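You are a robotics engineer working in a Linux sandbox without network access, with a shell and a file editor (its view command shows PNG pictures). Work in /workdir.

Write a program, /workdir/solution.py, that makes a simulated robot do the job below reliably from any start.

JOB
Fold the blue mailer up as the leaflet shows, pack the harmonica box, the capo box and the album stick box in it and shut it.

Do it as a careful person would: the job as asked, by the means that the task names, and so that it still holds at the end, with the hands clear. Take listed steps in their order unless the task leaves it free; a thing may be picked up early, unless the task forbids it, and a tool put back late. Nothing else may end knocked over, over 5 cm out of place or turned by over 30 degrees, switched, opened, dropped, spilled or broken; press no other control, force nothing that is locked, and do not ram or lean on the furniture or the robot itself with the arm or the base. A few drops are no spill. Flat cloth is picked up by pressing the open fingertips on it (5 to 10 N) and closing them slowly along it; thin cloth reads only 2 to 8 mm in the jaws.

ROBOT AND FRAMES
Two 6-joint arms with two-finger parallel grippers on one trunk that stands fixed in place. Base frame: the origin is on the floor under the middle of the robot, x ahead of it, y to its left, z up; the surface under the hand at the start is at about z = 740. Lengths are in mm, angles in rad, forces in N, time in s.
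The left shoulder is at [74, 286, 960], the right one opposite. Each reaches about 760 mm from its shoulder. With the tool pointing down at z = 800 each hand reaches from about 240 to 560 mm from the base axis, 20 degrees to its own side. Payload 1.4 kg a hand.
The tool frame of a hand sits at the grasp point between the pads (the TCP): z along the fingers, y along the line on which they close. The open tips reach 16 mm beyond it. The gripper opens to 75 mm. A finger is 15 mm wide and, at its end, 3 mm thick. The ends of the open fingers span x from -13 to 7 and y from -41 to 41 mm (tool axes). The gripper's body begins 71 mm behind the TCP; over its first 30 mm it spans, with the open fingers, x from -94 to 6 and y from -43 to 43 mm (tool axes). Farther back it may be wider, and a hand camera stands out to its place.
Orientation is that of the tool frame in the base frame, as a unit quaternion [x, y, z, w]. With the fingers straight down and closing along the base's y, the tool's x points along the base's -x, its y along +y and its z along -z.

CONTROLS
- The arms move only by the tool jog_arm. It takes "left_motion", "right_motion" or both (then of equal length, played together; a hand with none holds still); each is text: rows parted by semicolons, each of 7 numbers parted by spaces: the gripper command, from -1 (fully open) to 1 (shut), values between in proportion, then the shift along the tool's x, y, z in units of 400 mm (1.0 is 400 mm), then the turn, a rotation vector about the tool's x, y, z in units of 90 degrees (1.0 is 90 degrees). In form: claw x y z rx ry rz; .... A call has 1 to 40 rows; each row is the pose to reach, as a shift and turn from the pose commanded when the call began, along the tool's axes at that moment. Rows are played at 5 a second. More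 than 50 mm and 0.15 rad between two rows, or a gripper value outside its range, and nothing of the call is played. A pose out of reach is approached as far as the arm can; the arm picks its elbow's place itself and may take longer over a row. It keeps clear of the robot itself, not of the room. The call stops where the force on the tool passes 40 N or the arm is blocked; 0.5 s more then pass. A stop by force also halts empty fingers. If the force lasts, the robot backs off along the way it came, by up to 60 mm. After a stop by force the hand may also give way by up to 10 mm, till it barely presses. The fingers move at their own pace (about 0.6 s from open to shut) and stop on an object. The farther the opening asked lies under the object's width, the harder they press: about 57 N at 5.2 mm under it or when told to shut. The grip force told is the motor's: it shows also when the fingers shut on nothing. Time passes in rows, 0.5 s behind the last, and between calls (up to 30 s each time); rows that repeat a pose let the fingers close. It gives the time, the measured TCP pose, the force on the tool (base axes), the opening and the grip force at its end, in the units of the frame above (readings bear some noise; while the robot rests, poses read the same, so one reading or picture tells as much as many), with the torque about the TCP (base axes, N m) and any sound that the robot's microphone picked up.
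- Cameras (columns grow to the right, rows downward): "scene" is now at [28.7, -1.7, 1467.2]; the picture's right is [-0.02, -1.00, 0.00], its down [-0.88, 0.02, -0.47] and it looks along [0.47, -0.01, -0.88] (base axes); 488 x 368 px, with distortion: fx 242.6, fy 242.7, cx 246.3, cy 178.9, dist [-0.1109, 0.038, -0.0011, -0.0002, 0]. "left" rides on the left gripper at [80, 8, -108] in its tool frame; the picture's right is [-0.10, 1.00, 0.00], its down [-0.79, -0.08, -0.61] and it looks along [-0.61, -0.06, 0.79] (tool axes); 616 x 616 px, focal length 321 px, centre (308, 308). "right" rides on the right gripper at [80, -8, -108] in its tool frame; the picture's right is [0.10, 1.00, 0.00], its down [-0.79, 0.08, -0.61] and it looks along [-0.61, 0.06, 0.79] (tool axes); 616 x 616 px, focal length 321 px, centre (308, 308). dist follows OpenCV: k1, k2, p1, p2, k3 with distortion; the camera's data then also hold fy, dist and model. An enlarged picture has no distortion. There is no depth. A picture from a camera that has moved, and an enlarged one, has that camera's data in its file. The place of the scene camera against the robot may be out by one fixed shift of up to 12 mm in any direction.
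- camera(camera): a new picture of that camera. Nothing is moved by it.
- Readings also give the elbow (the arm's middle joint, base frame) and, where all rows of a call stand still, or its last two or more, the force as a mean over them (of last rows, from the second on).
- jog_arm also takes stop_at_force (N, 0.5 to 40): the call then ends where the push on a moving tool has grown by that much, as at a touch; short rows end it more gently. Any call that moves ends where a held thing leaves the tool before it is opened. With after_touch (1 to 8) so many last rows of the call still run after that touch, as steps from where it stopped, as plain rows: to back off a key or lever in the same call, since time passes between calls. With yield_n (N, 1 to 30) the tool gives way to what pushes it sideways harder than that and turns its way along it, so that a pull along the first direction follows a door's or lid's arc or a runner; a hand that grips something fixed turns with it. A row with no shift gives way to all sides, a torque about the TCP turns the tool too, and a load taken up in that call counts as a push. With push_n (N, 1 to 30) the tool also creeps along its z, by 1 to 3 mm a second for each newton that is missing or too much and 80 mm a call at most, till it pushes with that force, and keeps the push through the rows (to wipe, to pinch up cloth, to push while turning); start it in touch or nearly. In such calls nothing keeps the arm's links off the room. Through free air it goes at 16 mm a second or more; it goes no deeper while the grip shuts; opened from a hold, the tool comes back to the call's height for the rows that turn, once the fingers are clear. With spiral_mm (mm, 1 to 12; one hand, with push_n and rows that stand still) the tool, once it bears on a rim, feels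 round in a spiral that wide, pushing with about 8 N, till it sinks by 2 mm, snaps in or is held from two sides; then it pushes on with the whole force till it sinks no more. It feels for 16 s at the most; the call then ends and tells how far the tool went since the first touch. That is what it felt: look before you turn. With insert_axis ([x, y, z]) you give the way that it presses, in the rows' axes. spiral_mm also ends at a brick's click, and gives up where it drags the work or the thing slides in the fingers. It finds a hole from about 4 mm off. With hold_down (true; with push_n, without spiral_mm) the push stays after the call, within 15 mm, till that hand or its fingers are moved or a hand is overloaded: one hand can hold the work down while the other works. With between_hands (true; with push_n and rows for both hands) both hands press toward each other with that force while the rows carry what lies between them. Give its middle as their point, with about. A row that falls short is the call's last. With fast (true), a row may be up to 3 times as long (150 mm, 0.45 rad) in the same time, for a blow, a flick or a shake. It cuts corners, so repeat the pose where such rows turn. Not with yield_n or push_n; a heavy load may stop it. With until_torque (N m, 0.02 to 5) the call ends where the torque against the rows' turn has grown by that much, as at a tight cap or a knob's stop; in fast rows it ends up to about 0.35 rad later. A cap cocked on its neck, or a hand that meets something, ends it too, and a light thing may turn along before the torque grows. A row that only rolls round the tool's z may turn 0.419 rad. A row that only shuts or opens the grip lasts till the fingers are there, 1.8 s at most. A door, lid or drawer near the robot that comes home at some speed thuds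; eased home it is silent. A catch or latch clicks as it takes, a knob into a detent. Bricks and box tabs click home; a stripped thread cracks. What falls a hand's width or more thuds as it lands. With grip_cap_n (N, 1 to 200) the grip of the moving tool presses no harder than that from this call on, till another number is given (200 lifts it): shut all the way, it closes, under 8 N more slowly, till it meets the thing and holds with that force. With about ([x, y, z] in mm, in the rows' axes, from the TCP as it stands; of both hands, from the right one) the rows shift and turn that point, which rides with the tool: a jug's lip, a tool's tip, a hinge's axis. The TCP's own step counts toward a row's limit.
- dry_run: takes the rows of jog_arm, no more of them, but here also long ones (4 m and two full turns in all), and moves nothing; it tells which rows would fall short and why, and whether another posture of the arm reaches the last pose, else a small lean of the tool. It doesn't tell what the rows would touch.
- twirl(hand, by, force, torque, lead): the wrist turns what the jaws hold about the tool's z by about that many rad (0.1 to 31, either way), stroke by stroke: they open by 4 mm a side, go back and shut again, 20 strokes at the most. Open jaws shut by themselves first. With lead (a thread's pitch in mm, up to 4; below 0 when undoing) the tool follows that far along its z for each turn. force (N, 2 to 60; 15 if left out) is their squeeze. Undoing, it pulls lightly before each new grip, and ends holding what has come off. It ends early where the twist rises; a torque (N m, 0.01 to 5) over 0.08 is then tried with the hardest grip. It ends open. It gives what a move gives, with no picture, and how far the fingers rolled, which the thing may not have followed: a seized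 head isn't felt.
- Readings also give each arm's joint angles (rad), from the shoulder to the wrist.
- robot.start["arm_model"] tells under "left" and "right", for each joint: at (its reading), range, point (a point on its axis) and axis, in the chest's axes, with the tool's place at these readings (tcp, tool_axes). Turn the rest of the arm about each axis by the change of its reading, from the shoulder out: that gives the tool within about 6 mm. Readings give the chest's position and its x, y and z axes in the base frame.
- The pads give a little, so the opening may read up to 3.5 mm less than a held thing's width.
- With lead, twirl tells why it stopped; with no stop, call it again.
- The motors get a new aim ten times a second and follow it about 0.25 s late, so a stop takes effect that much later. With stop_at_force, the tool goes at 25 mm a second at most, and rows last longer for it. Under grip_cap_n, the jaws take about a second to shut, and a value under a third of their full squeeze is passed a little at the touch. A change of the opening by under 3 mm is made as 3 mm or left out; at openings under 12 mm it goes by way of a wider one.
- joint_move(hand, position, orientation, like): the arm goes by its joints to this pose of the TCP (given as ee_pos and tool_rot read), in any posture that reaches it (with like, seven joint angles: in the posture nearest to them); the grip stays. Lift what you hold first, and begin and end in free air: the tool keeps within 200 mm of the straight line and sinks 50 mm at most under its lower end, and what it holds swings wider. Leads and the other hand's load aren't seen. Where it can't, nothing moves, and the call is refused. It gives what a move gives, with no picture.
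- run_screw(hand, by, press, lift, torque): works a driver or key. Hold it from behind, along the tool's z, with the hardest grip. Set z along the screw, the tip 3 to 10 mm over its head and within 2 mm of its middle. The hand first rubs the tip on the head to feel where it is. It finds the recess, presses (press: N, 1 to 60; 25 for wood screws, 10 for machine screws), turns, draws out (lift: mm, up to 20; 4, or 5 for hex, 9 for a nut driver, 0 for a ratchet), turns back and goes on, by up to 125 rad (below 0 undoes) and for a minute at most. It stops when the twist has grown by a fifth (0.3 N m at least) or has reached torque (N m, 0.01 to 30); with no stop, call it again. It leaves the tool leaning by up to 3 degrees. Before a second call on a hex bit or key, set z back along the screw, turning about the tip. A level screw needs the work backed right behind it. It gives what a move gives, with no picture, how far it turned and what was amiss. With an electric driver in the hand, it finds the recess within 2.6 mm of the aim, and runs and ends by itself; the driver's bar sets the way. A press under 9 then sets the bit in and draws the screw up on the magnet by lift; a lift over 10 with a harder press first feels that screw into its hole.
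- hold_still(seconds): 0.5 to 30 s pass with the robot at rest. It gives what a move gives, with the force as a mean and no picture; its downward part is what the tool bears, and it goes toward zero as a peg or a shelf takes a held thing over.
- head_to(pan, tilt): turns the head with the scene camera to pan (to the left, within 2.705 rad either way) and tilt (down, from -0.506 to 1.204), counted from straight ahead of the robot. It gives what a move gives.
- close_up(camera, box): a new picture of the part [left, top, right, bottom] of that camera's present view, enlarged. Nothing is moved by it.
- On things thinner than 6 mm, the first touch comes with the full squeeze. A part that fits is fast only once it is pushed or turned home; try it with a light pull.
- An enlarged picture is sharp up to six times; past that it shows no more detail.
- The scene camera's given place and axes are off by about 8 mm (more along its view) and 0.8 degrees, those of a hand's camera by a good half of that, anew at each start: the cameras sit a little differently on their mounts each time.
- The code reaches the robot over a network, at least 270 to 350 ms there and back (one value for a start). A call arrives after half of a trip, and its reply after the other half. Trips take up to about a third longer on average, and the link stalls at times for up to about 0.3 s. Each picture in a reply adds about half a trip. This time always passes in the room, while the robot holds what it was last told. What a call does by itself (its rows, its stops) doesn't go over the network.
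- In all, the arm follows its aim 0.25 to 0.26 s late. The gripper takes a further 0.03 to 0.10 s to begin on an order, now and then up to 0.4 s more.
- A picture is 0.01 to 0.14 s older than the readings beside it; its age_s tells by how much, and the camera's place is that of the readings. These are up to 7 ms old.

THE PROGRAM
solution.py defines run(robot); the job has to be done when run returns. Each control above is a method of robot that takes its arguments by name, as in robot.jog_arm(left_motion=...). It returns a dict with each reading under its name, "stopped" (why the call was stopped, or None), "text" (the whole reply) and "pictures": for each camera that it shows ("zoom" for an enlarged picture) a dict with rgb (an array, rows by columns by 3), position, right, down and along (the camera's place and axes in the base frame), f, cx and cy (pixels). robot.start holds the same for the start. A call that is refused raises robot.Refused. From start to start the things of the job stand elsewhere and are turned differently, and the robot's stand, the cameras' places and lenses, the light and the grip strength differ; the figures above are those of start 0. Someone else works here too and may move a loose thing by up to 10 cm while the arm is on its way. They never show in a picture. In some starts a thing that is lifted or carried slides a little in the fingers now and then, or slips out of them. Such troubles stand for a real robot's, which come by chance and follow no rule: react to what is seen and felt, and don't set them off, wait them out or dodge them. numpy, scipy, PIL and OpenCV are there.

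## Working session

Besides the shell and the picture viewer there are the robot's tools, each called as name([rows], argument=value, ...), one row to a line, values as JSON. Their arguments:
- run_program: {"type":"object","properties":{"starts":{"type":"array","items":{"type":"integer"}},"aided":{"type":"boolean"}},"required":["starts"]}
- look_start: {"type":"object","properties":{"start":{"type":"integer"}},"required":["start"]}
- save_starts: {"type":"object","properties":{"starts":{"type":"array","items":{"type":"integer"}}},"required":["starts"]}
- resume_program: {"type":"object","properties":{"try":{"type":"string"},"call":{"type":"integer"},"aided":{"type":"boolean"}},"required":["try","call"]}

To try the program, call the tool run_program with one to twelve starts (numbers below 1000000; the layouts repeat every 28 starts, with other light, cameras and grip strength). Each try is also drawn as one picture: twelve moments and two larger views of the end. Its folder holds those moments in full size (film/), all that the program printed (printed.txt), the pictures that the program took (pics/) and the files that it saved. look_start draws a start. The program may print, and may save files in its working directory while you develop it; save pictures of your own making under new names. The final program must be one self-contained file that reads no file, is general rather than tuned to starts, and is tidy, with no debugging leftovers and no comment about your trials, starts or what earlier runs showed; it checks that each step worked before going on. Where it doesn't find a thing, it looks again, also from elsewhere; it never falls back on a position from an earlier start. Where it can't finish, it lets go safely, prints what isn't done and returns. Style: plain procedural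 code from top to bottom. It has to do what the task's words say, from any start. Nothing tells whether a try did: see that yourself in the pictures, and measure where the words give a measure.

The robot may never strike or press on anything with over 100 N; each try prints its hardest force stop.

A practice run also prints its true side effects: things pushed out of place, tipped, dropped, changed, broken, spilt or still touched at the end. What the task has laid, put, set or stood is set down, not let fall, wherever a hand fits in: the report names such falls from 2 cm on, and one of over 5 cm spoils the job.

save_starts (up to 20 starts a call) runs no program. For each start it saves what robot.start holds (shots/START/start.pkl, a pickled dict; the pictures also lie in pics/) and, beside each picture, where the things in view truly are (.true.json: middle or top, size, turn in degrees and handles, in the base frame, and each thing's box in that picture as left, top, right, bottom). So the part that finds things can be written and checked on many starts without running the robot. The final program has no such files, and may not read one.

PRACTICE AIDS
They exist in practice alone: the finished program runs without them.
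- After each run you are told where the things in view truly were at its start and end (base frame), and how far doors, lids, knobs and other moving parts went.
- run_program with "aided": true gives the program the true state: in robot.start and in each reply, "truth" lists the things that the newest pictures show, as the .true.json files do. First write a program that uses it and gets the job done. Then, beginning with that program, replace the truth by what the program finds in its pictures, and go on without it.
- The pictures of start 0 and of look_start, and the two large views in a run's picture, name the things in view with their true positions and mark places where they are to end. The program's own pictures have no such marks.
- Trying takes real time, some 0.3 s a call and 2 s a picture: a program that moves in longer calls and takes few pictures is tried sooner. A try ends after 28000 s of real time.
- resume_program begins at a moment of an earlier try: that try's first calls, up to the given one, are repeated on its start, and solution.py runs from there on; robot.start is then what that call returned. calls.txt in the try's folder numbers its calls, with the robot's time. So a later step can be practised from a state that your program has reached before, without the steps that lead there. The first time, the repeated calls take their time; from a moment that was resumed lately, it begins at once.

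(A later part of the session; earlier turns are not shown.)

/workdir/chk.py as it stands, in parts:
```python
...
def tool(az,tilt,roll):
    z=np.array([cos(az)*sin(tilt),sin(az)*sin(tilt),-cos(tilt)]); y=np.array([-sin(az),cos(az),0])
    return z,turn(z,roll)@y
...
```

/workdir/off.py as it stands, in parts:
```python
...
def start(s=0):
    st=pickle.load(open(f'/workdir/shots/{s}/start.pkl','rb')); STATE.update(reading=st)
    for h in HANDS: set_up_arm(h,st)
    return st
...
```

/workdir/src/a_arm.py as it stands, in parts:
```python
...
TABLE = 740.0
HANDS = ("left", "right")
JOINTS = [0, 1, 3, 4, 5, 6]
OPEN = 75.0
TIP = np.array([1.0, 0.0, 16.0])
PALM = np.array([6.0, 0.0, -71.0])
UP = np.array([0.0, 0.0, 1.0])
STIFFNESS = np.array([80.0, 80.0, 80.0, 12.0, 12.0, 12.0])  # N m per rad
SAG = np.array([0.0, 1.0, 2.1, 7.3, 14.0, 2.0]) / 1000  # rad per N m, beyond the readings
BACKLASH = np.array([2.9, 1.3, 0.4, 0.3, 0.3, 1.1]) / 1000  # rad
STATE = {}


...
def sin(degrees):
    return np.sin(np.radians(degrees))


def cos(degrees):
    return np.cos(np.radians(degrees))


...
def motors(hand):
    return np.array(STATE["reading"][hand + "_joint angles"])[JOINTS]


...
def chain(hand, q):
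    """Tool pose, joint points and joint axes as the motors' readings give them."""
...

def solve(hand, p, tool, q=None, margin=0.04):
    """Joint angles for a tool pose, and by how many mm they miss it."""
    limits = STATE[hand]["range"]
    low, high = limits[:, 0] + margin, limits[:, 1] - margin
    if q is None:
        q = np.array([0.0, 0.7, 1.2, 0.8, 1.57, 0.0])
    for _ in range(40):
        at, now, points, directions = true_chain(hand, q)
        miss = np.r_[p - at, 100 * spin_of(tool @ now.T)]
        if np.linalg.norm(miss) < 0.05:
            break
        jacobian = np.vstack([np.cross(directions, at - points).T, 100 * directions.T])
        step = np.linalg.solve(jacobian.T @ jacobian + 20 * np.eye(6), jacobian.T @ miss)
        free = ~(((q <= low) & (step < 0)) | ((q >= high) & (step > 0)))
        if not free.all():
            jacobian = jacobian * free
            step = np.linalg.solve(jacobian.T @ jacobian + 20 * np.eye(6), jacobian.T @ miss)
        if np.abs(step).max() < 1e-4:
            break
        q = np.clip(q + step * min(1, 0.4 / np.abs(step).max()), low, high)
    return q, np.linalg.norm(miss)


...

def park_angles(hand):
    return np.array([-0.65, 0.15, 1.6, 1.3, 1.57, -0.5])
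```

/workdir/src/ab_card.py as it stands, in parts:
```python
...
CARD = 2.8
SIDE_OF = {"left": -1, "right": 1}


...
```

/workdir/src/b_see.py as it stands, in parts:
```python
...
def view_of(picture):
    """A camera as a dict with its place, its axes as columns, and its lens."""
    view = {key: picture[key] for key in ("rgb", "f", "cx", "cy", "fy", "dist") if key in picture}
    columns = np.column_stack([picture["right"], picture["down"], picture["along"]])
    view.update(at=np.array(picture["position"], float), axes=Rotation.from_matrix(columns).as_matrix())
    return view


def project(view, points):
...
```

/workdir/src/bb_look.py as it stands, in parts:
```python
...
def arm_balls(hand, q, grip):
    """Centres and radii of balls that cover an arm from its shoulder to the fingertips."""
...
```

```bash
cd /workdir; cat dbg.py build.py chk.py mock.py off.py scan.py
```

```text
# ======== practice only
import pickle, base64, zlib, traceback, time
np.set_printoptions(precision=1, suppress=True, linewidth=220)
DBG = {'n': 0, 'out': [], 'truth': {}, 'log': [], 'views': []}
_call = call
def say(*a):
    DBG['out'].append(f"[{DBG['n']}] " + ' '.join(('%.1f' % x if isinstance(x, (float, np.floating)) else str(x)) for x in a))
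def call(name, **kw):
    r = _call(name, **kw); DBG['n'] += 1
    if r.get('truth'): DBG['truth'] = {t['name']: t for t in r['truth']}
    for l in r['text'].split('\n'):
        if not l.startswith(('left_', 'right_', 'chest', 'head', 'clock', 'taken', 'left joints', 'right joints','stops so far')) and name not in ('close_up', 'camera'): say('  >>', l[:200])
    if r.get('stopped'): say('  >> STOP', r['stopped'])
    DBG['log'].append((DBG['n'], name, {h: (joints(h), STATE[h]['sent'], STATE[h]['goal'], opening(h)) for h in HANDS if h in STATE}, r.get('truth'), STATE.get('mailer')))
    return r
_scene_view, _hand_view = scene_view, hand_view
def keep(v):
    ok, b = cv2.imencode('.png', v['rgb'])
    DBG['views'].append(dict({k: x for k, x in v.items() if k != 'rgb'}, png=b, n=DBG['n'], truth=dict(DBG['truth']), mailer=np.array(STATE.get('mailer', 0)), folds=dict(STATE.get('folds', {})), arms={h: (true_chain(h, joints(h)), opening(h)) for h in HANDS}))
    return v
def scene_view(points=None): return keep(_scene_view(points))
def hand_view(hand): return keep(_hand_view(hand))
def local(p):
    x, y, yaw = STATE['mailer']; return (np.asarray(p, float) - [x, y, TABLE]) @ turn(UP, yaw)
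def true_mailer():
    T = DBG['truth']
    if 'blue mailer' not in T: return None
    b = T['blue mailer']; m = np.array([b['centre'][0], b['centre'][1], b['yaw']])
    if 'true0' not in STATE: STATE['true0'] = (m, np.array(STATE['mailer']))
    t0, m0 = STATE['true0']
    d = turn(UP, m0[2] - t0[2])[:2, :2] @ (m[:2] - t0[:2])
    return np.r_[m0[:2] + d, m0[2] + m[2] - t0[2]]
def ang(only=None):
    T = DBG['truth']; s = ' '.join(f"{k}={t['now']:.0f}" for k, t in sorted((''.join(w[0] for w in n[12:].split()), t) for n, t in T.items() if 'now' in t) if abs(t['now']) > 0.5 and (only is None or k in only))
    m = true_mailer()
    if m is not None:
        b = T['blue mailer']; d = np.r_[local([m[0], m[1], 0])[:2], m[2] - STATE['mailer'][2]]
        if np.abs(d).max() > 1.4 or b['tilt']: s += f" | off {d.round().astype(int)} tilt {b['tilt']} z{b['centre'][2]:.0f}"
    return s
def tip(h):
    p, R = pose(h); return local(p + R @ TIP)
def rp(h, *tag):
    p, R = pose(h); pa, Ra = aim(h); r = STATE['reading']
    F = np.array(r.get(h + '_mean force', r[h + '_ft_force'])) @ turn(UP, STATE['mailer'][2])
    m = STATE.pop('miss', 0)
    say(*tag, h[0], 'tip', tip(h), 'err', local(p + R @ TIP) - local(pa + Ra @ TIP), 'F', F.round().astype(int), f"op {opening(h):.0f}", ('MISS %.0f' % m) if m > 1 else '', '|', ang())
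def mark(name):
    st = {k: v for k, v in STATE.items() if k not in ('robot', 'reading')}
    st['scene'] = {k: v for k, v in st['scene'].items() if k != 'rgb'}
    pickle.dump((DBG['n'], st), open(f'mark_{name}.pkl', 'wb')); say('MARK', name)
def snap(u=0, v=0, z=30, r=130):
    return scene_view(place([[u + a * r, v + b * r * .7, z] for a in (-1, 1) for b in (-1, 1)]))
def run(robot):
    try:
        if RESUME:
            DBG['n'], st = pickle.loads(zlib.decompress(base64.b64decode(RESUME)))
            STATE.clear(); STATE.update(st); STATE.update(robot=robot, reading=robot.start)
            for h in HANDS: STATE[h].setdefault('force',np.zeros(3))
            call('hold_still', seconds=0.5)
        else:
            begin(robot)
        experiment()
    except BaseException:
        say(traceback.format_exc()); print(traceback.format_exc()[-600:])
    finally:
        open('out.txt', 'w').write('\n'.join(DBG['out']) + '\n')
        pickle.dump((DBG['log'], DBG['views']), open('log.pkl', 'wb'))
def ftip(h,f):
    p,R=pose(h); return local(p+R@(TIP+[0,f*(opening(h)/2+1),0]))
def upd():
    m=true_mailer()
    if m is not None: STATE['mailer']=m
def now(n): return DBG['truth'].get('blue mailer '+n,{}).get('now',-99)
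_rise=rise
def rise(*hands,**k):
    if STATE.get('verbose'):
        for h in hands: rp(h,'before rise')
    _rise(*hands,**k)

_lack=lack
def lack(h):
    l=_lack(h)
    if STATE.get('verbose'):
        say('   ',h[0],'tip',tip(h).round().astype(int),'lack',(l@turn(UP,STATE['mailer'][2])).round().astype(int),'ff',STATE[h]['force']@turn(UP,STATE['mailer'][2]),'op %.0f'%opening(h),ang(STATE['verbose']) if h==STATE.get('vh',h) else '')
    return l
FN={'front wall':'front','back wall':'back','lid':'lid','tuck flap':'flap'}
for _s in ('left','right'):
    FN.update({f'{_s} front ear':f'{_s} front ear',f'{_s} back ear':f'{_s} back ear',f'{_s} outer wall':f'{_s} outer',f'{_s} wall top':f'{_s} top',f'{_s} inner wall':f'{_s} inner',f'{_s} lid wing':f'{_s} wing'})
_call2=call
def call(name,**kw):
    r=_call2(name,**kw)
    for t in r.get('truth') or []:
        if 'now' in t and t['name'][12:] in FN: STATE.setdefault('seen',{})[FN[t['name'][12:]]]=t['now']
    return r
def upd():
    m=true_mailer()
    if m is not None: STATE['mailer']=m
    STATE['folds']=dict(STATE.get('seen',{}))
def need(ok,what):
    if not ok: raise Trouble(what)
def ang(only=None):
    T = DBG['truth']; s = ' '.join(f"{k}={t['now']:.0f}" for k, t in sorted((''.join(w[0] for w in n[12:].split()), t) for n, t in T.items() if 'now' in t) if (abs(t['now']) > 2.5 if only is None else k in only))
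    m = true_mailer()
    if m is not None:
        b = T['blue mailer']; d = np.r_[local([m[0], m[1], 0])[:2], m[2] - STATE['mailer'][2]]
        if np.abs(d).max() > 1.9 or b['tilt']: s += f" | off {d.round().astype(int)} tilt {b['tilt']}"
    return s
import sys,glob,pickle,zlib,base64
src=''.join(open(f).read() for f in sorted(glob.glob('/workdir/src/*.py')))
if len(sys.argv)>1 and sys.argv[1]!='final':
    res='None'
    if len(sys.argv)>2:
        d=sorted(glob.glob(f'/workdir/runs/{sys.argv[2]}*'),key=len)[0]
        b=open(f'{d}/mark_{sys.argv[3]}.pkl','rb').read()
        res=repr(base64.b64encode(zlib.compress(b)).decode()); print('try',d.split('/')[-1],'call',pickle.loads(b)[0])
    src+=open('/workdir/dbg.py').read()+f'RESUME={res}\n'+open(sys.argv[1]).read()
open('/workdir/solution.py','w').write(src)
compile(src,'solution.py','exec')
# offline geometry checker
from off import *
from scipy.spatial import cKDTree
def _poly_pts(poly,st):
    poly=np.array(poly,np.float32); lo,hi=poly.min(0),poly.max(0); out=[]
    for a,b in zip(poly,np.roll(poly,-1,0)):
        n=max(1,int(np.linalg.norm(b-a)/st)); out+=[a+(b-a)*i/n for i in range(n)]
    for x in np.arange(lo[0]+st/2,hi[0],st):
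        for y in np.arange(lo[1]+st/2,hi[1],st):
            if cv2.pointPolygonTest(poly,(float(x),float(y)),True)>st/3: out.append((x,y))
    return np.array(out)
def _box(lo,hi,st=9):
    g=[np.linspace(a,b,max(2,int((b-a)/st)+2)) for a,b in zip(lo,hi)]
    P=np.array(np.meshgrid(*g)).reshape(3,-1).T
    return P[((P==lo)|(P==hi)).any(1)]
FP=_poly_pts([(7,16),(-5,16),(-50,-37),(-75,-52),(-75,-62),(7,-62)],5)
FT=np.interp(-FP[:,1],[-16,14,62],[2.2,8,26])
BODY=_box((-98,-50,-95),(7,50,-62))
CAM=np.vstack([_box((-20,-7,-135),(85,7,-122)),_box((74,-15,-142),(108,15,-108))])
def gripper(hand,g):
    f=[np.column_stack([FP[:,0],s*(g/2+t*FT),FP[:,1]]) for s in (1,-1) for t in (0,1)]
    cam=CAM+[0,8 if hand=='left' else -8,0]*(CAM[:,:1]>70)
    P=np.vstack(f+[BODY,cam]); n=len(FP)
    tag=np.array(['fing']*4*n+['body']*len(BODY)+['cam']*len(CAM),dtype='U6'); tag[:4*n][np.tile(FP[:,1]>-2,4)]='tip'
    return P,tag
def arm_cloud(hand,q,g,true=True):
    p,R,J,A=(true_chain if true else chain)(hand,q)
    P,tag=gripper(hand,g); P=p+P@R.T; r=np.zeros(len(P))
    S=[]
    def cap(a,b,rad,name):
        for s in np.linspace(0,1,max(2,int(np.linalg.norm(b-a)/12))): S.append((*(a+(b-a)*s),rad,name))
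    w=p+R@[-44.1,0,-166.3]
    cap(p+R@[-44.1,0,-110],w,31,'mot')
    cap(w,w+A[4]*68,30,'j5')
    for a in range(0,360,45): S.append((*(w+A[4]*90+22*turn(A[4],a)@A[3]),8,'j5'))
    cap(w,J[3],26,'j5')
    cap(J[3]-A[3]*14,J[3]+A[3]*14,33,'j4')
    # forearm: 245 along, 60 across
    e=J[3]-J[2]; a=np.arctan2(60,245); ax=spin(A[3]*a)@unit(e); ax2=spin(-A[3]*a)@unit(e)
    up=J[3]-245*(ax if ax[2]<ax2[2] else ax2)
    cap(up,J[3],30,'fore'); cap(J[2],up,45,'elb'); cap(J[1],J[2],33,'upper')
    P=np.vstack([P,[s[:3] for s in S]]); r=np.r_[r,[s[3] for s in S]]; tag=np.r_[tag,[s[4] for s in S]]
    return P,r,tag
def arm_arm(a,b):
    from scipy.spatial.distance import cdist
    d=cdist(a[0][::1],b[0][::1])-a[1][:,None]-b[1][None]; i,j=np.unravel_index(d.argmin(),d.shape)
    return d[i,j],a[2][i],b[2][j]
def arm_plate(a,x=165,z=866):
    d=np.hypot(np.maximum(a[0][:,0]-x,0),np.maximum(np.abs(a[0][:,2]-z+10)-10,0))-a[1]; d[a[2]=='upper']=999
    return d.min(),a[2][d.argmin()]
def panel_dist(P,name,folds):
    o=folded(name,[[0,0,0],[1,0,0],[0,1,0],[0,0,1]],folds); L=(P-o[0])@(o[1:]-o[0]).T
    poly=np.array(PANELS[name][3],float); a,b=poly,np.roll(poly,-1,0); e=b-a
    w=L[:,None,:2]-a; t=np.clip((w*e).sum(2)/(e*e).sum(1),0,1); d=np.linalg.norm(w-t[...,None]*e,axis=2).min(1)
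    ins=(e[:,0]*w[...,1]-e[:,1]*w[...,0]>=0).all(1)
    return np.hypot(np.where(ins,0,d),L[:,2])-1.4
def loc(p):
    x,y,yaw=STATE['mailer']; return (np.asarray(p,float)-[x,y,TABLE])@turn(UP,yaw)
def arm_card(c,folds,touch=()):
    P=loc(c[0]); best=(999,'','')
    for n in PANELS:
        d=panel_dist(P,n,folds)-c[1]
        flat=abs(folded(n,np.c_[np.array(PANELS[n][3]),np.zeros(len(PANELS[n][3]))],folds)[:,2]).max()<2
        if n in touch or flat: d[(c[2]=='tip')|(c[2]=='fing')]=999
        if d.min()<best[0]: best=(d.min(),str(c[2][d.argmin()]),n)
    d=P[:,2]-c[1]; d[c[2]=='tip']=999; d[(c[2]=='fing')]+=3
    if d.min()<best[0]: best=(d.min(),str(c[2][d.argmin()]),'table')
    return best
def setm(x,y,psi): STATE['mailer']=np.array([x,y,psi-90.])
def T(u,v,z,zd,yd,g=0,f=0,F=(0,0,0)):
    R=axes(heading(zd),heading(yd)); return (place([u,v,z])-R@(TIP+[0,f*(g/2+1),0]),R,g,heading(F))
def jmargin(h,q):
    r=STATE[h]['range']; m=np.minimum(q-r[:,0],r[:,1]-q); m[2]=min(m[2],q[2]-0.25); return m.min(),int(m.argmin())+1
def check(h,way,other=None,q=None):
    # way: list of (waypoint, folds, touch)
    out=dict(miss=0,jm=(9,0),card=(999,),plate=(999,),arm=(999,))
    for k,(w,folds,touch) in enumerate(way):
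        q,m=solve(h,w[0],w[1],q); c=arm_cloud(h,q,w[2])
        out['miss']=max(out['miss'],m); out['jm']=min(out['jm'],jmargin(h,q)+(k,))
        out['card']=min(out['card'],arm_card(c,folds,touch)+(k,)); out['plate']=min(out['plate'],arm_plate(c)+(k,))
        if other is not None: out['arm']=min(out['arm'],arm_arm(c,other)+(k,))
    return out
def fmt(o):
    f=lambda t:' '.join('%.2g'%x if isinstance(x,float) and abs(x)<3 else '%.0f'%x if isinstance(x,float) else str(x) for x in t)
    return f"miss {o['miss']:.0f} | jm {f(o['jm'])} | card {f(o['card'])} | plate {f(o['plate'])}"+(f" | arm {f(o['arm'])}" if o['arm'][0]<999 else '')
def tool(az,tilt,roll):
    z=np.array([cos(az)*sin(tilt),sin(az)*sin(tilt),-cos(tilt)]); y=np.array([-sin(az),cos(az),0])
    return z,turn(z,roll)@y
def W(p,o,g=0,f=0): return T(*p,*tool(*o),g,f)
def score(o): return min(o['card'][0],o['plate'][0]-10,o['arm'][0]-10,o['jm'][0]*150-o['miss']*3)
def cloud(h,w): return arm_cloud(h,solve(h,w[0],w[1])[0],w[2])
NAMES={'front wall':'front','back wall':'back','lid':'lid','tuck flap':'flap','lid flap':'flap'}
for _s in ('left','right'):
    NAMES.update({f'{_s} front ear':f'{_s} front ear',f'{_s} back ear':f'{_s} back ear',f'{_s} outer wall':f'{_s} outer',f'{_s} wall top':f'{_s} top',f'{_s} inner wall':f'{_s} inner',f'{_s} lid wing':f'{_s} wing'})
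def replay(run,mark_run,mark,calls,hands=HANDS,near=6,folds={}):
    L,V=loadrun(run); loadmark(mark_run,mark); t0,m0=STATE["true0"]; folds=dict(folds)
    for n,name,a,tr,m in L:
        T={t['name']:t for t in tr or []}
        for k,t in T.items():
            if 'now' in t and k[12:] in NAMES: folds[NAMES[k[12:]]]=t['now']
        if 'blue mailer' in T:
            b=T['blue mailer']; mm=np.array([*b['centre'][:2],b['yaw']]); d=turn(UP,m0[2]-t0[2])[:2,:2]@(mm[:2]-t0[:2]); STATE['mailer']=np.r_[m0[:2]+d,m0[2]+mm[2]-t0[2]]
        if n in calls:
            print(n,{k:v for k,v in folds.items() if abs(v)>2})
            C={h:arm_cloud(h,a[h][0],a[h][3]) for h in HANDS}
            for h in hands:
                c=C[h]; P=loc(c[0]); p,R=true_chain(h,a[h][0])[:2]
                print('  ',h,'tips',[loc(p+R@(TIP+[0,f*(a[h][3]/2+1),0])) for f in (1,-1)],'z',(R[:,2]@turn(UP,STATE['mailer'][2])).round(2)*100,'lag',((a[h][1]-a[h][0])*1000).round())
                for nme in PANELS:
                    d=panel_dist(P,nme,folds)-c[1]
                    if d.min()<near: i=d.argmin(); print('      ',nme,'%.1f'%d[i],c[2][i],P[i],'tool',(c[0][i]-p)@R)
            print('   arms',arm_arm(C['left'],C['right']))
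from chk import *
import chk, off, inspect
G=off.__dict__
REC=[]; OPT=dict(card=True,ignore=())
def _where():
    for f in inspect.stack(0)[2:]:
        if f.function not in ('move','travel','go_to','rise','park','play','bear_down','<dictcomp>','_where','send'): return f"{f.function}:{f.lineno}"
def _play(paths,rest=2,**o):
    n=len(next(iter(paths.values()))); w=_where(); rec=dict(w=w,miss=STATE.pop('miss',0),jm=(9,0),card=(999,),plate=(999,),arm=(999,))
    for k in sorted(set(list(range(0,n,2))+[n-1])):
        for h,p in paths.items(): STATE[h].update(goal=p[k][0],sent=p[k][0],grip=p[k][1],force=p[k][2])
        if OPT.get('fast'):
            for h in paths: rec['jm']=min(rec['jm'],jmargin(h,STATE[h]['goal']))
            continue
        c={h:arm_cloud(h,STATE[h]['goal'],STATE[h]['grip']) for h in HANDS}
        for h in paths:
            rec['jm']=min(rec['jm'],jmargin(h,STATE[h]['goal'])); rec['plate']=min(rec['plate'],arm_plate(c[h]))
            if OPT['card']: rec['card']=min(rec['card'],arm_card(c[h],STATE['folds'],OPT['ignore']))
        rec['arm']=min(rec['arm'],arm_arm(c['left'],c['right']))
        if any(np.linalg.norm(STATE[h]['force'])>5 for h in HANDS):
            c={h:arm_cloud(h,STATE[h]['goal']+strain(h,STATE[h]['goal'],STATE[h]['force']),STATE[h]['grip']) for h in HANDS}
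            d=arm_arm(c['left'],c['right']); rec['arm']=min(rec['arm'],(d[0],d[1]+'*',d[2]))
            for h in paths: d=arm_plate(c[h]); rec['plate']=min(rec['plate'],(d[0],d[1]+'*'))
    REC.append(rec); return True
G['play']=_play; G['settle']=lambda *a,**k:None; G['joints']=lambda h:STATE[h]['goal']; G['opening']=lambda h:75
def reset(x,y,psi,folds={}):
    setm(x,y,psi); STATE['folds']=dict(folds); REC.clear(); STATE.pop('miss',0)
    for h in HANDS: STATE[h].update(goal=park_angles(h),sent=park_angles(h),grip=0.,force=np.zeros(3))
def total():
    o=dict(miss=max(r['miss'] for r in REC),**{k:min(r[k] for r in REC) for k in ('jm','card','plate','arm')}); return o
def show(all=False):
    for r in REC:
        if all or r['miss']>2 or r['card'][0]<3 or r['plate'][0]<20 or r['arm'][0]<20: print('  ',r['w'],fmt(r))
_j=off.joints
G['joints']=lambda h:np.array(STATE['reading'][h+'_joint angles'])[JOINTS]
start(0)
G['joints']=lambda h:STATE[h]['goal']
play=_play
def jump(h,w,**folds):
    STATE['folds'].update({k.replace('_',' '):v for k,v in folds.items()})
    q,m=solve(h,*w[:2],STATE[h]['goal']); STATE['miss']=m; _play({h:[(q,w[2],w[3])]})
def say(*a): pass
rp=snap=upd=mark=ftip=ang=lambda *a,**k:0
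call=G['call']=lambda *a,**k:{}
now=lambda n:90
G['lack']=lambda h:np.zeros(3)
need=lambda *a:0
# offline helpers
import pickle,glob,sys,numpy as np,cv2
exec(''.join(open(f).read() for f in sorted(glob.glob('/workdir/src/*.py'))))
np.set_printoptions(precision=1,suppress=True,linewidth=220)
def start(s=0):
    st=pickle.load(open(f'/workdir/shots/{s}/start.pkl','rb')); STATE.update(reading=st)
    for h in HANDS: set_up_arm(h,st)
    return st
def rundir(r): return sorted(glob.glob('/workdir/runs/*'))[-1] if r=='last' else sorted(glob.glob(f'/workdir/runs/{r}*'),key=len)[0]
def loadrun(r):
    L,V=pickle.load(open(rundir(r)+'/log.pkl','rb'))
    for v in V: v['rgb']=cv2.imdecode(v['png'],1)
    return L,V
def loadmark(r,m):
    n,st=pickle.load(open(f'{rundir(r)}/mark_{m}.pkl','rb')); STATE.update(st); return n
from mock import *
import sys
G['look']=lambda *a,**k:None; G['pinch']=lambda *a:True; G['motors']=G['joints']
STATE['clicks']=0
UPW={'back':86,'left wing':25,'left inner':15,'right inner':15,'front':14}
WALLS=dict(UPW,front=88); EARS=dict(WALLS,**{f'{s} {e} ear':85 for s in HANDS for e in ('front','back')})
def locked(s): return {f'{s} {n}':90 for n in ('inner','top','outer','front ear','back ear')}
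def held(w):
    def f(): STATE.pop('holder',None); take_hold(other(w))
    return f
def flipby(n,h): return lambda:flip(h,*FLIPS[n])
STEPS={
 **{f'flip {n} {h[0]}':({},[flipby(n,h)]) for n in FLIPS for h in HANDS},
 'back':({'front':14},[lambda:start_back_wall(60),lambda:raise_back_wall(150)]),
 'carry':(UPW,[lambda:carry_by_side(STATE['mailer']+1)]),
 'front':(UPW,[lambda:raise_front_wall(140)]),
 'learS':(WALLS,[held('left'),lambda:fold_ear('left','back',140),lambda:fold_ear('left','front',140)]),
 'rearS':(WALLS,[held('right'),lambda:fold_ear('right','back',140),lambda:fold_ear('right','front',140),right_back_wall]),
 'rraise':(EARS,[held('right'),lambda:raise_side('right')]),
 'rroll':(EARS,[held('right'),lambda:roll_side('right')]),
 'lraise':(dict(EARS,**locked('right')),[held('left'),lambda:raise_side('left')]),
 'lroll':(dict(EARS,**locked('right')),[held('left'),lambda:roll_side('left')]),
}
def one(name,x,y,psi):
    F,fs=STEPS[name]; reset(x,y,psi,F)
    try:
        for f in fs: f()
    except Trouble: return None
    return total()
def code(o):
    if o is None: return '   X   '
    s=('m%d'%min(o['miss'],99) if o['miss']>2 else '')+('p%d'%o['plate'][0] if o['plate'][0]<18 else '')+('a%d'%o['arm'][0] if o['arm'][0]<18 else '')
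    return f'{s or ".":^7}'
def job(a): return code(one(*a))
if __name__=='__main__':
    from multiprocessing import Pool
    OPT['card']=False
    xs,ys,ps=(eval(a) for a in sys.argv[2:5])
    for name in sys.argv[1].split(','):
        with Pool(2) as P: R=P.map(job,[(name,x,y,p) for x in xs for p in ps for y in ys])
        print(name,' | '.join(f'psi{p} '+' '.join(f'{y:^5}' for y in ys) for p in ps)); n=len(ys)*len(ps)
        for i,x in enumerate(xs): print(x,'|'.join(''.join(R[i*n+j*len(ys):i*n+(j+1)*len(ys)]) for j in range(len(ps))))
```

```bash
cd /workdir; cat old/e_wing050.py; echo ------; cat old/e_close051.py; echo -----; cat e.py; cat tv.py; cat tmp/top.py; cat o.sh; cat mont.py
```

```text
def hold_front(h,u,want=91,N=10):
    m=1 if h=='left' else -1
    G=lambda a,r,g,N=0: at(arc('front',u,r,a),(180,a-90,28),g,force=(0,0,-N),mirror=m)
    a=STATE['folds']['front']
    go_to(**{h:G(a,130,36)})
    move(**{h:G(a,100,36)}); settle(h,within=2); move(**{h:G(a,42,36)},step=20); settle(h,within=1.5)
    move(**{h:G(a,42,8)}); move(**{h:G(a,42,0)},rest=5,grip_cap_n=200); rp(h,'gripped')
    return lambda N=N:G(want,42,0,N)
def wing(top,m=1):
    h='right' if m>0 else 'left'; name=h+' wing'
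    def E(a,r=52,F=0):
        lean=(-90,-np.interp(a,[0,90,155],[55,55,45]),np.interp(a,[0,90,155],[18,32,50]))
        p=folded(name,[m*(92+r),198,-4],{**STATE['folds'],name:a})*[m,1,1]
        return at(p,lean,force=F*np.array([-sin(a),-cos(a),0]),mirror=m)
    go_to(**{h:raised(E(10,110),30)})
    move(**{h:[E(-15,95),E(-22,54)]}); settle(h,within=2); rp(h,'behind wing')
    STATE['verbose']=('l','rlw','llw','bw')
    follow(4,**{h:[E(a,52,np.clip(a/10,0,2.4)) for a in (5,20,36,52,68,84,100,115,130,143,top,top)]}); STATE['verbose']=0
    call('hold_still',seconds=6)
    move(**{h:[E(120,52,1),E(95),E(70),E(55,60),at((190,0,170),(-90,-50,20),mirror=m)]}); rp(h,'out')
PIT=68
def flap(top,m=1):
    h='right' if m>0 else 'left'
    def G(a,g,u=52,r=32,L=0):
        F={**STATE['folds'],'flap':a,'lid':L}
        return at(folded('flap',[u,245.5+r,0],F),(0,F['back']-90+L+a,PIT),g,mirror=m)
    L=STATE['folds'].get('lid',0)
    go_to(**{h:G(0,40,125,45,L)}); settle(h,within=2); move(**{h:G(0,40,L=L)},step=20); settle(h,within=2)
    move(**{h:G(0,8,L=L)}); move(**{h:G(0,0,L=L)},rest=5); rp(h,'flap gripped')
    for a in (30,60,90,top):
        move(**{h:[G(b,0,L=-b*0.06) for b in (a-20,a-10,a)]}); rp(h,a)
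    call('hold_still',seconds=5)
    back=0.66*top-9
    move(**{h:[G(b,0) for b in np.linspace(top,back,5)]}); move(**{h:G(back,25)},rest=3); move(**{h:G(back,25,135,55)}); rp(h,'out')
def experiment():
    upd(); STATE['folds'].update({'left wing':96}); STATE['seen']['left wing']=96
    H=hold_front('left',-55,88)
    way=along_slide(np.array([440,70,-90.]),lambda:H(0),1.0)
    move(left=way,step=15); settle('left',within=2); STATE['mailer']=np.array([440,70,-90.]); rp('left','carried'); upd()
    move(left=H())
    wing(154); upd(); mark('wings')
    flap(110); upd()
    move(left=H(0)); move(left=(None,None,30.),rest=3); move(left=at((-120,-70,130),(180,0,28),30)); park('left','right'); upd()
    snap(0,0,110,200); say(ang())
    mark('flap')
------
def close(m=-1):
    h='right' if m>0 else 'left'
    F0=dict(STATE['folds'])
    def fork(L,a,tau,r=42,N=0,lift=0):
        F={**F0,'lid':L,'flap':a}
        p=folded('flap',[0,245.5+r,-2.5],F); c=folded('lid',[0,245.5,-2.5],F); d=folded('lid',[0,200,-2.5],F)-c
        y=np.array([cos(tau),sin(tau)]); g,s=np.linalg.solve(np.column_stack([y,-d[1:]]),(c-p)[1:])
        g=np.clip(g if s>0.1 else 52,40,56)
        return at(p+lift*UP,(0,tau,25),g-2,1,N*np.array([0,sin(L)*0.8,-cos(L*0.8)]),m)
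    L0,a0=F0['lid'],F0['flap']
    go_to(**{h:fork(L0,a0,5,lift=40)}); move(**{h:fork(L0,a0,5,lift=10)}); settle(h,within=1.5)
    STATE['verbose']=('l','tf','rlw','llw')
    follow(5,**{h:[fork(L,a,tau,N=F) for L,a,tau,F in ((L0+2,a0+4,5,0.5),(8,80,5,1.5),(16,88,5,2.5),(24,96,5,3),(32,102,5,3.5),(40,107,8,3.5),(46,110,12,3.5),(52,110,16,3.5),(58,110,20,3.5),(63,108,22,3.5),(67,106,24,3.5))]})
    STATE['verbose']=0
    snap(0,0,90,150); mark('entered')
    def P(L,g,F,tau,r=74):
        return at(folded('lid',[0,131.8+r,-2.5],{**F0,'lid':L}),(0,tau,25),g,-1,F*np.array([0,-cos(L),-sin(L)]),m)
    move(**{h:P(68,58,3,15)},step=5); rp(h); move(**{h:P(69,72,3,5)},step=5); rp(h)
    STATE['verbose']=('l','tf','rlw','llw')
    follow(6,**{h:[P(L,72,3,0) for L in (74,80,85,90,92,93)]}); STATE['verbose']=0
    call('hold_still',seconds=8); rp(h)
    move(**{h:[P(90,72,0,0),P(80,72,0,0)]},step=3); rp(h); rise(h); rp(h)
def experiment():
    upd(); STATE['folds'].update({'flap':67,'lid':2,'back':89})
    close()
    park('left'); snap(0,0,60,170); say(ang())
    call('hold_still',seconds=20); snap(0,0,60,170); say(ang())
    mark('shut')
-----
_ca=calibrate_arm
def calibrate_arm(h):
    g=_ca(h); say(h,g,STATE[h]['errors'][:6]*1000,STATE[h]['errors'][6:9],STATE[h]['play']*1000); return g
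def experiment():
    STATE['scene']=view_of(call('camera',camera='scene')['pictures']['scene']); keep(STATE['scene'])
    survey(); say(STATE['mailer'],[(t['centre'],t['yaw']) for n,t in DBG['truth'].items() if n=='blue mailer']); true_mailer()
    keep(dict(view_of(call('camera',camera='scene')['pictures']['scene']),at=STATE['scene']['at'],axes=STATE['scene']['axes']))
    scene_view(np.array([[220,-450,750],[540,-450,750],[220,-50,750],[540,-50,750]]))
    mark('cal')
# vision test on stored views: tv.py run...
from off import *
import off,time
from chk import NAMES
G=off.__dict__
start(0); loadmark('049','box')
t0,m0=STATE['true0']
STATE['plain']=np.ones((368,488),np.uint8); STATE['tones']=(-0.25,0.12)
rng=np.random.default_rng(0); ims=[]
BASE={'050':{f'{s} {n}':90 for s in HANDS for n in ('inner','top','outer','front ear','back ear')}}
BASE['051']=BASE['049']=BASE['050']
for r in sys.argv[1:]:
    L,V=loadrun(r); LL={l[0]:l for l in L}
    for v in V:
        if 'hand' in v or v['n'] not in LL: continue
        folds=dict(BASE.get(r,{})); folds.update(v['folds']); mm=None
        for n,name,a,tr,m in L:
            if n>v['n']: break
            for t in tr or []:
                if 'now' in t and t['name'][12:] in NAMES: folds[NAMES[t['name'][12:]]]=t['now']
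                if t['name']=='blue mailer': mm=np.array([*t['centre'][:2],t['yaw']])
        d=turn(UP,m0[2]-t0[2])[:2,:2]@(mm[:2]-t0[:2]); true=np.r_[m0[:2]+d,m0[2]+mm[2]-t0[2]]
        a=LL[v['n']][2]; G['joints']=lambda h:a[h][0]; G['opening']=lambda h:a[h][3]
        names=[k for k in PANELS if abs(folds.get(k,0))>5 and not k.endswith('top') and not (k.split()[0] in HANDS and folds.get(k.split()[0]+' top',0)>80 and 'wing' not in k)]
        STATE['mailer']=true+rng.normal(size=3)*[5,5,2]; STATE['folds']={k:x+(rng.normal()*8 if k in names else 0) for k,x in folds.items()}
        t=time.time(); q=fit_mailer(v,{k:(max(0,folds[k]-40),folds[k]+20) for k in names},12)
        print(r,v['n'],'%.1fs q=%.2f'%(time.time()-t,q),STATE['mailer']-true,' '.join(f"{''.join(w[0] for w in k.split()) if ' ' in k else k}={folds[k]:.0f}{STATE['folds'][k]-folds[k]:+.1f}" for k in names))
        m=paint(v,STATE['folds']); s=card_likeness(v); w=clear_of_arms(v)
        ims.append(np.hstack([(255*(v['rgb']/255.)**0.7),np.dstack([m*255,s*255,s*w*160+(1-w)*255])]).astype('uint8'))
ims=ims[:8]
while len(ims)%2: ims.append(ims[0]*0)
cv2.imwrite('tmp/m.png',cv2.resize(np.vstack([np.hstack(ims[i:i+2]) for i in range(0,len(ims),2)]),None,fx=0.8,fy=0.8,interpolation=cv2.INTER_AREA)[...,::-1])
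import sys; sys.path.insert(0,'/workdir')
from off import *
import off
ims=[]
def parked(s):
    start(s); L,V=loadrun(f'052_start{s}'); v=V[0]; z=V[1]
    STATE['scene']=v; STATE['scene_size']=np.array([488,368.]); STATE['folds']={}
    find_blank(v); w=camera_on_blank(dict(z,at=v['at'],axes=v['axes']),(14,8,4,3,3))
    twist=np.degrees(spin_of(v['axes']@w['axes'].T)[2]); mid=place([0,0,0])
    v.update(at=mid+turn(UP,twist)@(w['at']-mid),axes=turn(UP,twist)@w['axes']); STATE['mailer'][2]+=twist
    map_table(v); return v,V
ST=(1,3,5,7,10,12,13,14,19,23,25,26)
if __name__=='__main__':
  for s in ST:
    v,V=parked(s); print(s,STATE['mailer'],STATE['edge'])
    im=(255*(from_above(v,v['rgb'],TABLE)/255.)**0.7).astype('uint8')
    im[int((STATE['edge']+100)/4)]=(0,255,0)
    for k,c in (('clear',(255,0,255)),): im[(STATE[k]>0)&(STATE[k]<6)]=c
    ims.append(im[40:270,40:400][::-1,::-1])
  cv2.imwrite('/workdir/tmp/m.png',np.vstack([np.hstack(ims[i:i+4]) for i in range(0,12,4)])[...,::-1])
cat $(ls -d runs/* | tail -1)/out.txt | grep -v STOP | sed -E 's/ (rbe|rfe|lbe|lfe|row|low)=(89|90)//g; s/ (riw|liw|rwt|lwt)=(88|89|90|91|92)//g'
import sys,glob,numpy as np,cv2,os
# usage: mont.py run cols [scale] nums...
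run=sys.argv[1]
run=sorted(glob.glob('runs/*'))[-1] if run=='last' else sorted(glob.glob(f'runs/{run}*'),key=len)[0]
cols=int(sys.argv[2]); sc=float(sys.argv[3])
fs=sorted(glob.glob(run+'/pics/*.png'))
sel=sys.argv[4:]
if sel:
    out=[]
    for s in sel:
        a,b=(s.split('-')+[s])[:2] if '-' in s else (s,s)
        out+=[f for f in fs if int(a)<=int(os.path.basename(f).split('_')[0])<=int(b)]
    fs=out
else: fs=[f for f in fs if not os.path.basename(f).startswith('000')]
L=[]
for f in fs:
    im=cv2.imread(f); 
    im=(255*(im/255.)**0.7).astype(np.uint8)
    k=sc*488/im.shape[1]; im=cv2.resize(im,None,fx=k,fy=k,interpolation=cv2.INTER_AREA if k<1 else cv2.INTER_CUBIC)
    cv2.putText(im,os.path.basename(f)[:-4],(3,14),0,0.5,(0,255,255),1); L.append(im)
rows=[]
for i in range(0,len(L),cols):
    r=L[i:i+cols]; H=max(x.shape[0] for x in r); Wd=L[0].shape[1]
    r=[cv2.copyMakeBorder(x[:,:Wd],0,H-x.shape[0],0,max(0,Wd-x.shape[1]),0) for x in r]+[np.zeros((H,Wd,3),np.uint8)]*(cols-len(r))
    rows.append(np.hstack(r))
cv2.imwrite('tmp/m.png',np.vstack(rows)); print(run,len(L))
```

View /workdir/start0/pics/000_scene.png

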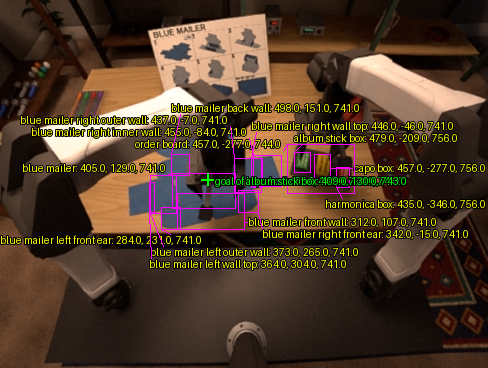

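```bash
cd /workdir; cat > tmp/cf.py <<'EOF'
import sys; sys.path.insert(0,'/workdir')
from off import *
for s in (0,5,13):
    st=start(s)
    for h in HANDS:
        p,R,P,A=chain(h,np.array([0,0,0,0,np.pi/2,0.]))
        print(s,h,p,P.round(1).tolist(),A.round(3).tolist()[0],A.round(3).tolist()[4],A.round(3).tolist()[5])
print(st['chest position'],st['chest axes'])
EOF
python3 tmp/cf.py
```

```text
0 left [  64.1  300.  1709.2] [[60.0, 300.0, 919.0], [80.0, 299.9, 959.9], [80.0, 299.9, 1223.9], [20.0, 300.0, 1468.9], [-19.4, 300.0, 1542.9], [20.1, 300.0, 1578.2]] [0.0, 0.0, -1.0] [-1.0, 0.0, 0.0] [-0.0, -0.0, -1.0]
0 right [  64.1 -300.  1709.2] [[60.0, -300.0, 919.0], [80.0, -300.0, 959.9], [80.0, -300.0, 1223.9], [20.0, -299.9, 1468.9], [-19.5, -300.0, 1543.0], [20.0, -300.0, 1578.2]] [0.0, 0.0, 1.0] [1.0, 0.0, -0.0] [0.0, 0.0, 1.0]
5 left [  64.2  300.  1709.3] [[60.1, 300.0, 919.1], [80.1, 300.0, 960.0], [80.1, 299.9, 1224.0], [20.1, 300.0, 1469.0], [-19.3, 300.0, 1543.1], [20.2, 300.0, 1578.3]] [0.0, 0.0, -1.0] [-1.0, -0.0, -0.0] [0.0, 0.0, -1.0]
5 right [  64.1 -300.  1709.3] [[60.1, -300.0, 919.1], [80.1, -300.0, 960.0], [80.1, -300.0, 1224.0], [20.0, -300.0, 1469.0], [-19.4, -300.0, 1542.9], [20.1, -300.0, 1578.3]] [0.0, 0.0, 1.0] [1.0, 0.0, -0.0] [0.0, 0.0, 1.0]
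13 left [  63.9  300.2 1709.5] [[59.9, 300.1, 919.2], [79.9, 300.1, 960.1], [79.9, 300.1, 1224.1], [19.9, 300.1, 1469.2], [-19.5, 300.1, 1543.2], [19.9, 300.2, 1578.5]] [0.0, 0.0, -1.0] [-1.0, 0.0, 0.0] [-0.0, -0.0, -1.0]
13 right [  64.  -300.  1709.4] [[59.9, -299.9, 919.2], [79.9, -299.9, 960.1], [79.9, -299.9, 1224.1], [20.0, -299.9, 1469.1], [-19.5, -299.9, 1543.1], [19.9, -299.9, 1578.4]] [0.0, 0.0, 1.0] [1.0, 0.0, -0.0] [0.0, -0.0, 1.0]
[-0.1, 0.1, 960.1] [[1.0, -0.0004, 0.0], [0.0004, 1.0, 0.0], [0.0, 0.0, 1.0]]
```

```bash
cd /workdir; python3 - <<'EOF'
import re
s=open('src/a_arm.py').read()
s=s.replace('''HANDS = ("left", "right")
''','''HANDS = ("left", "right")
SIDE_OF = {"left": -1, "right": 1}
''')
s=s.replace('''UP = np.array([0.0, 0.0, 1.0])
''','''WRIST = np.array([-44.1, 0.0, -166.3])
UP = np.array([0.0, 0.0, 1.0])
''',1)
s=s.replace('''def solve(hand, p, tool, q=None, margin=0.04):
    """Joint angles for a tool pose, and by how many mm they miss it."""
    limits = STATE[hand]["range"]
    low, high = limits[:, 0] + margin, limits[:, 1] - margin
    if q is None:
        q = np.array([0.0, 0.7, 1.2, 0.8, 1.57, 0.0])
''','''def rough_angles(hand, p, tool):
    """Joint angles for arrays of tool poses in closed form, and how many mm of reach they leave to spare."""
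    arm, side = STATE[hand], SIDE_OF[hand]
    x, y, z = (p + tool @ WRIST - arm["errors"][6:9] - arm["point"][0]).T
    azimuth = np.arctan2(y, x)
    pitch, yaw, roll = (Rotation.from_rotvec(-azimuth[:, None] * UP) * Rotation.from_matrix(tool)).as_euler("YXZ").T
    pitch %= 2 * np.pi
    out, high = np.hypot(x, y) - 20 - 74 * np.sin(pitch), z - 41 - 74 * np.cos(pitch)
    span = np.hypot(out, high)
    bend = np.arccos(np.clip((span ** 2 - 264 ** 2 - 252.2 ** 2) / (2 * 264 * 252.2), -1, 0.99))
    shoulder = np.arctan2(out, high) - np.arctan2(252.2 * np.sin(bend), 264 + 252.2 * np.cos(bend))
    q = np.column_stack([side * azimuth, shoulder, bend + 0.24, pitch - shoulder - bend - 0.24,
                         np.pi / 2 + side * yaw, side * roll]) - arm["errors"][:6]
    to_limits = np.minimum(q - arm["range"][:, 0], arm["range"][:, 1] - q).min(1)
    return q, np.minimum(514 - span, 150 * (to_limits - 0.04))


def solve(hand, p, tool, q=None, margin=0.04):
    """Joint angles for a tool pose, and by how many mm they miss it."""
    low, high = STATE[hand]["range"].T + [[margin], [-margin]]
    low[2] = 0.33
    q = np.clip(rough_angles(hand, p[None], tool[None])[0][0] if q is None else q, low, high)
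''')
s=s.replace('''def park_angles(hand):
    return np.array([-0.65, 0.15, 1.6, 1.3, 1.57, -0.5])
''','')
s=s.replace('''STATE = {}
''','''PARKED = np.array([-0.65, 0.15, 1.6, 1.3, 1.57, -0.5])
STATE = {}
''',1)
open('src/a_arm.py','w').write(s.rstrip()+'\n')
s=open('src/ab_card.py').read().replace('SIDE_OF = {"left": -1, "right": 1}\n','');open('src/ab_card.py','w').write(s)
for f in ['src/b_see.py','src/c_hands.py','mock.py']:
    s=open(f).read(); s=re.sub(r'park_angles\((hand|h)\)','PARKED',s); open(f,'w').write(s)
EOF
cat > tmp/cf.py <<'EOF'
import sys; sys.path.insert(0,'/workdir')
from off import *
start(0); rng=np.random.default_rng(0)
for h in HANDS:
    Q=rng.uniform([-.5,0,.5,-1,.5,-1.5],[1,1.2,2,1.4,2.6,1.5],(200,6))
    P=np.array([chain(h,q)[0] for q in Q]); R=np.array([chain(h,q)[1] for q in Q])
    q,sl=rough_angles(h,P,R); e=np.abs(q-Q).max(1); print(h,np.percentile(e,[50,90,100])*1000,sl[:5])
    print(max(solve(h,p,r)[1] for p,r in zip(P,R)))
EOF
python3 tmp/cf.py
```

```text
left [   0.5    0.9 6282.9] [-573.9   37.7  111.7    3.7   21.3]
0.04853253499919346
right [0.6 1.5 3. ] [103.4   5.5   3.8   7.7  51. ]
0.05676098529284664
```

```bash
cd /workdir; cat > tmp/ov.py <<'EOF'
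import sys; sys.path.insert(0,'/workdir')
from off import *
import off
G=off.__dict__
ims=[]
for s in (0,3):
    st=start(s); v=view_of(st['pictures']['scene'])
    im=cv2.resize((255*(v['rgb']/255.)**0.6).astype('uint8'),None,fx=2,fy=2,interpolation=cv2.INTER_CUBIC)
    for h in HANDS:
        c,r=arm_balls(h,motors(h),75); d=(c-v['at'])@v['axes'][:,2]
        for p,rr,dd in zip(project(v,c),r,d): cv2.circle(im,tuple((2*p).astype(int).tolist()),int(2*rr*v['f']/dd),(0,255,0),1)
    ims.append(im[40:500,60:916])
cv2.imwrite('tmp/m.png',np.vstack(ims)[...,::-1])
EOF
python3 tmp/ov.py
```

```text
(no output)
```

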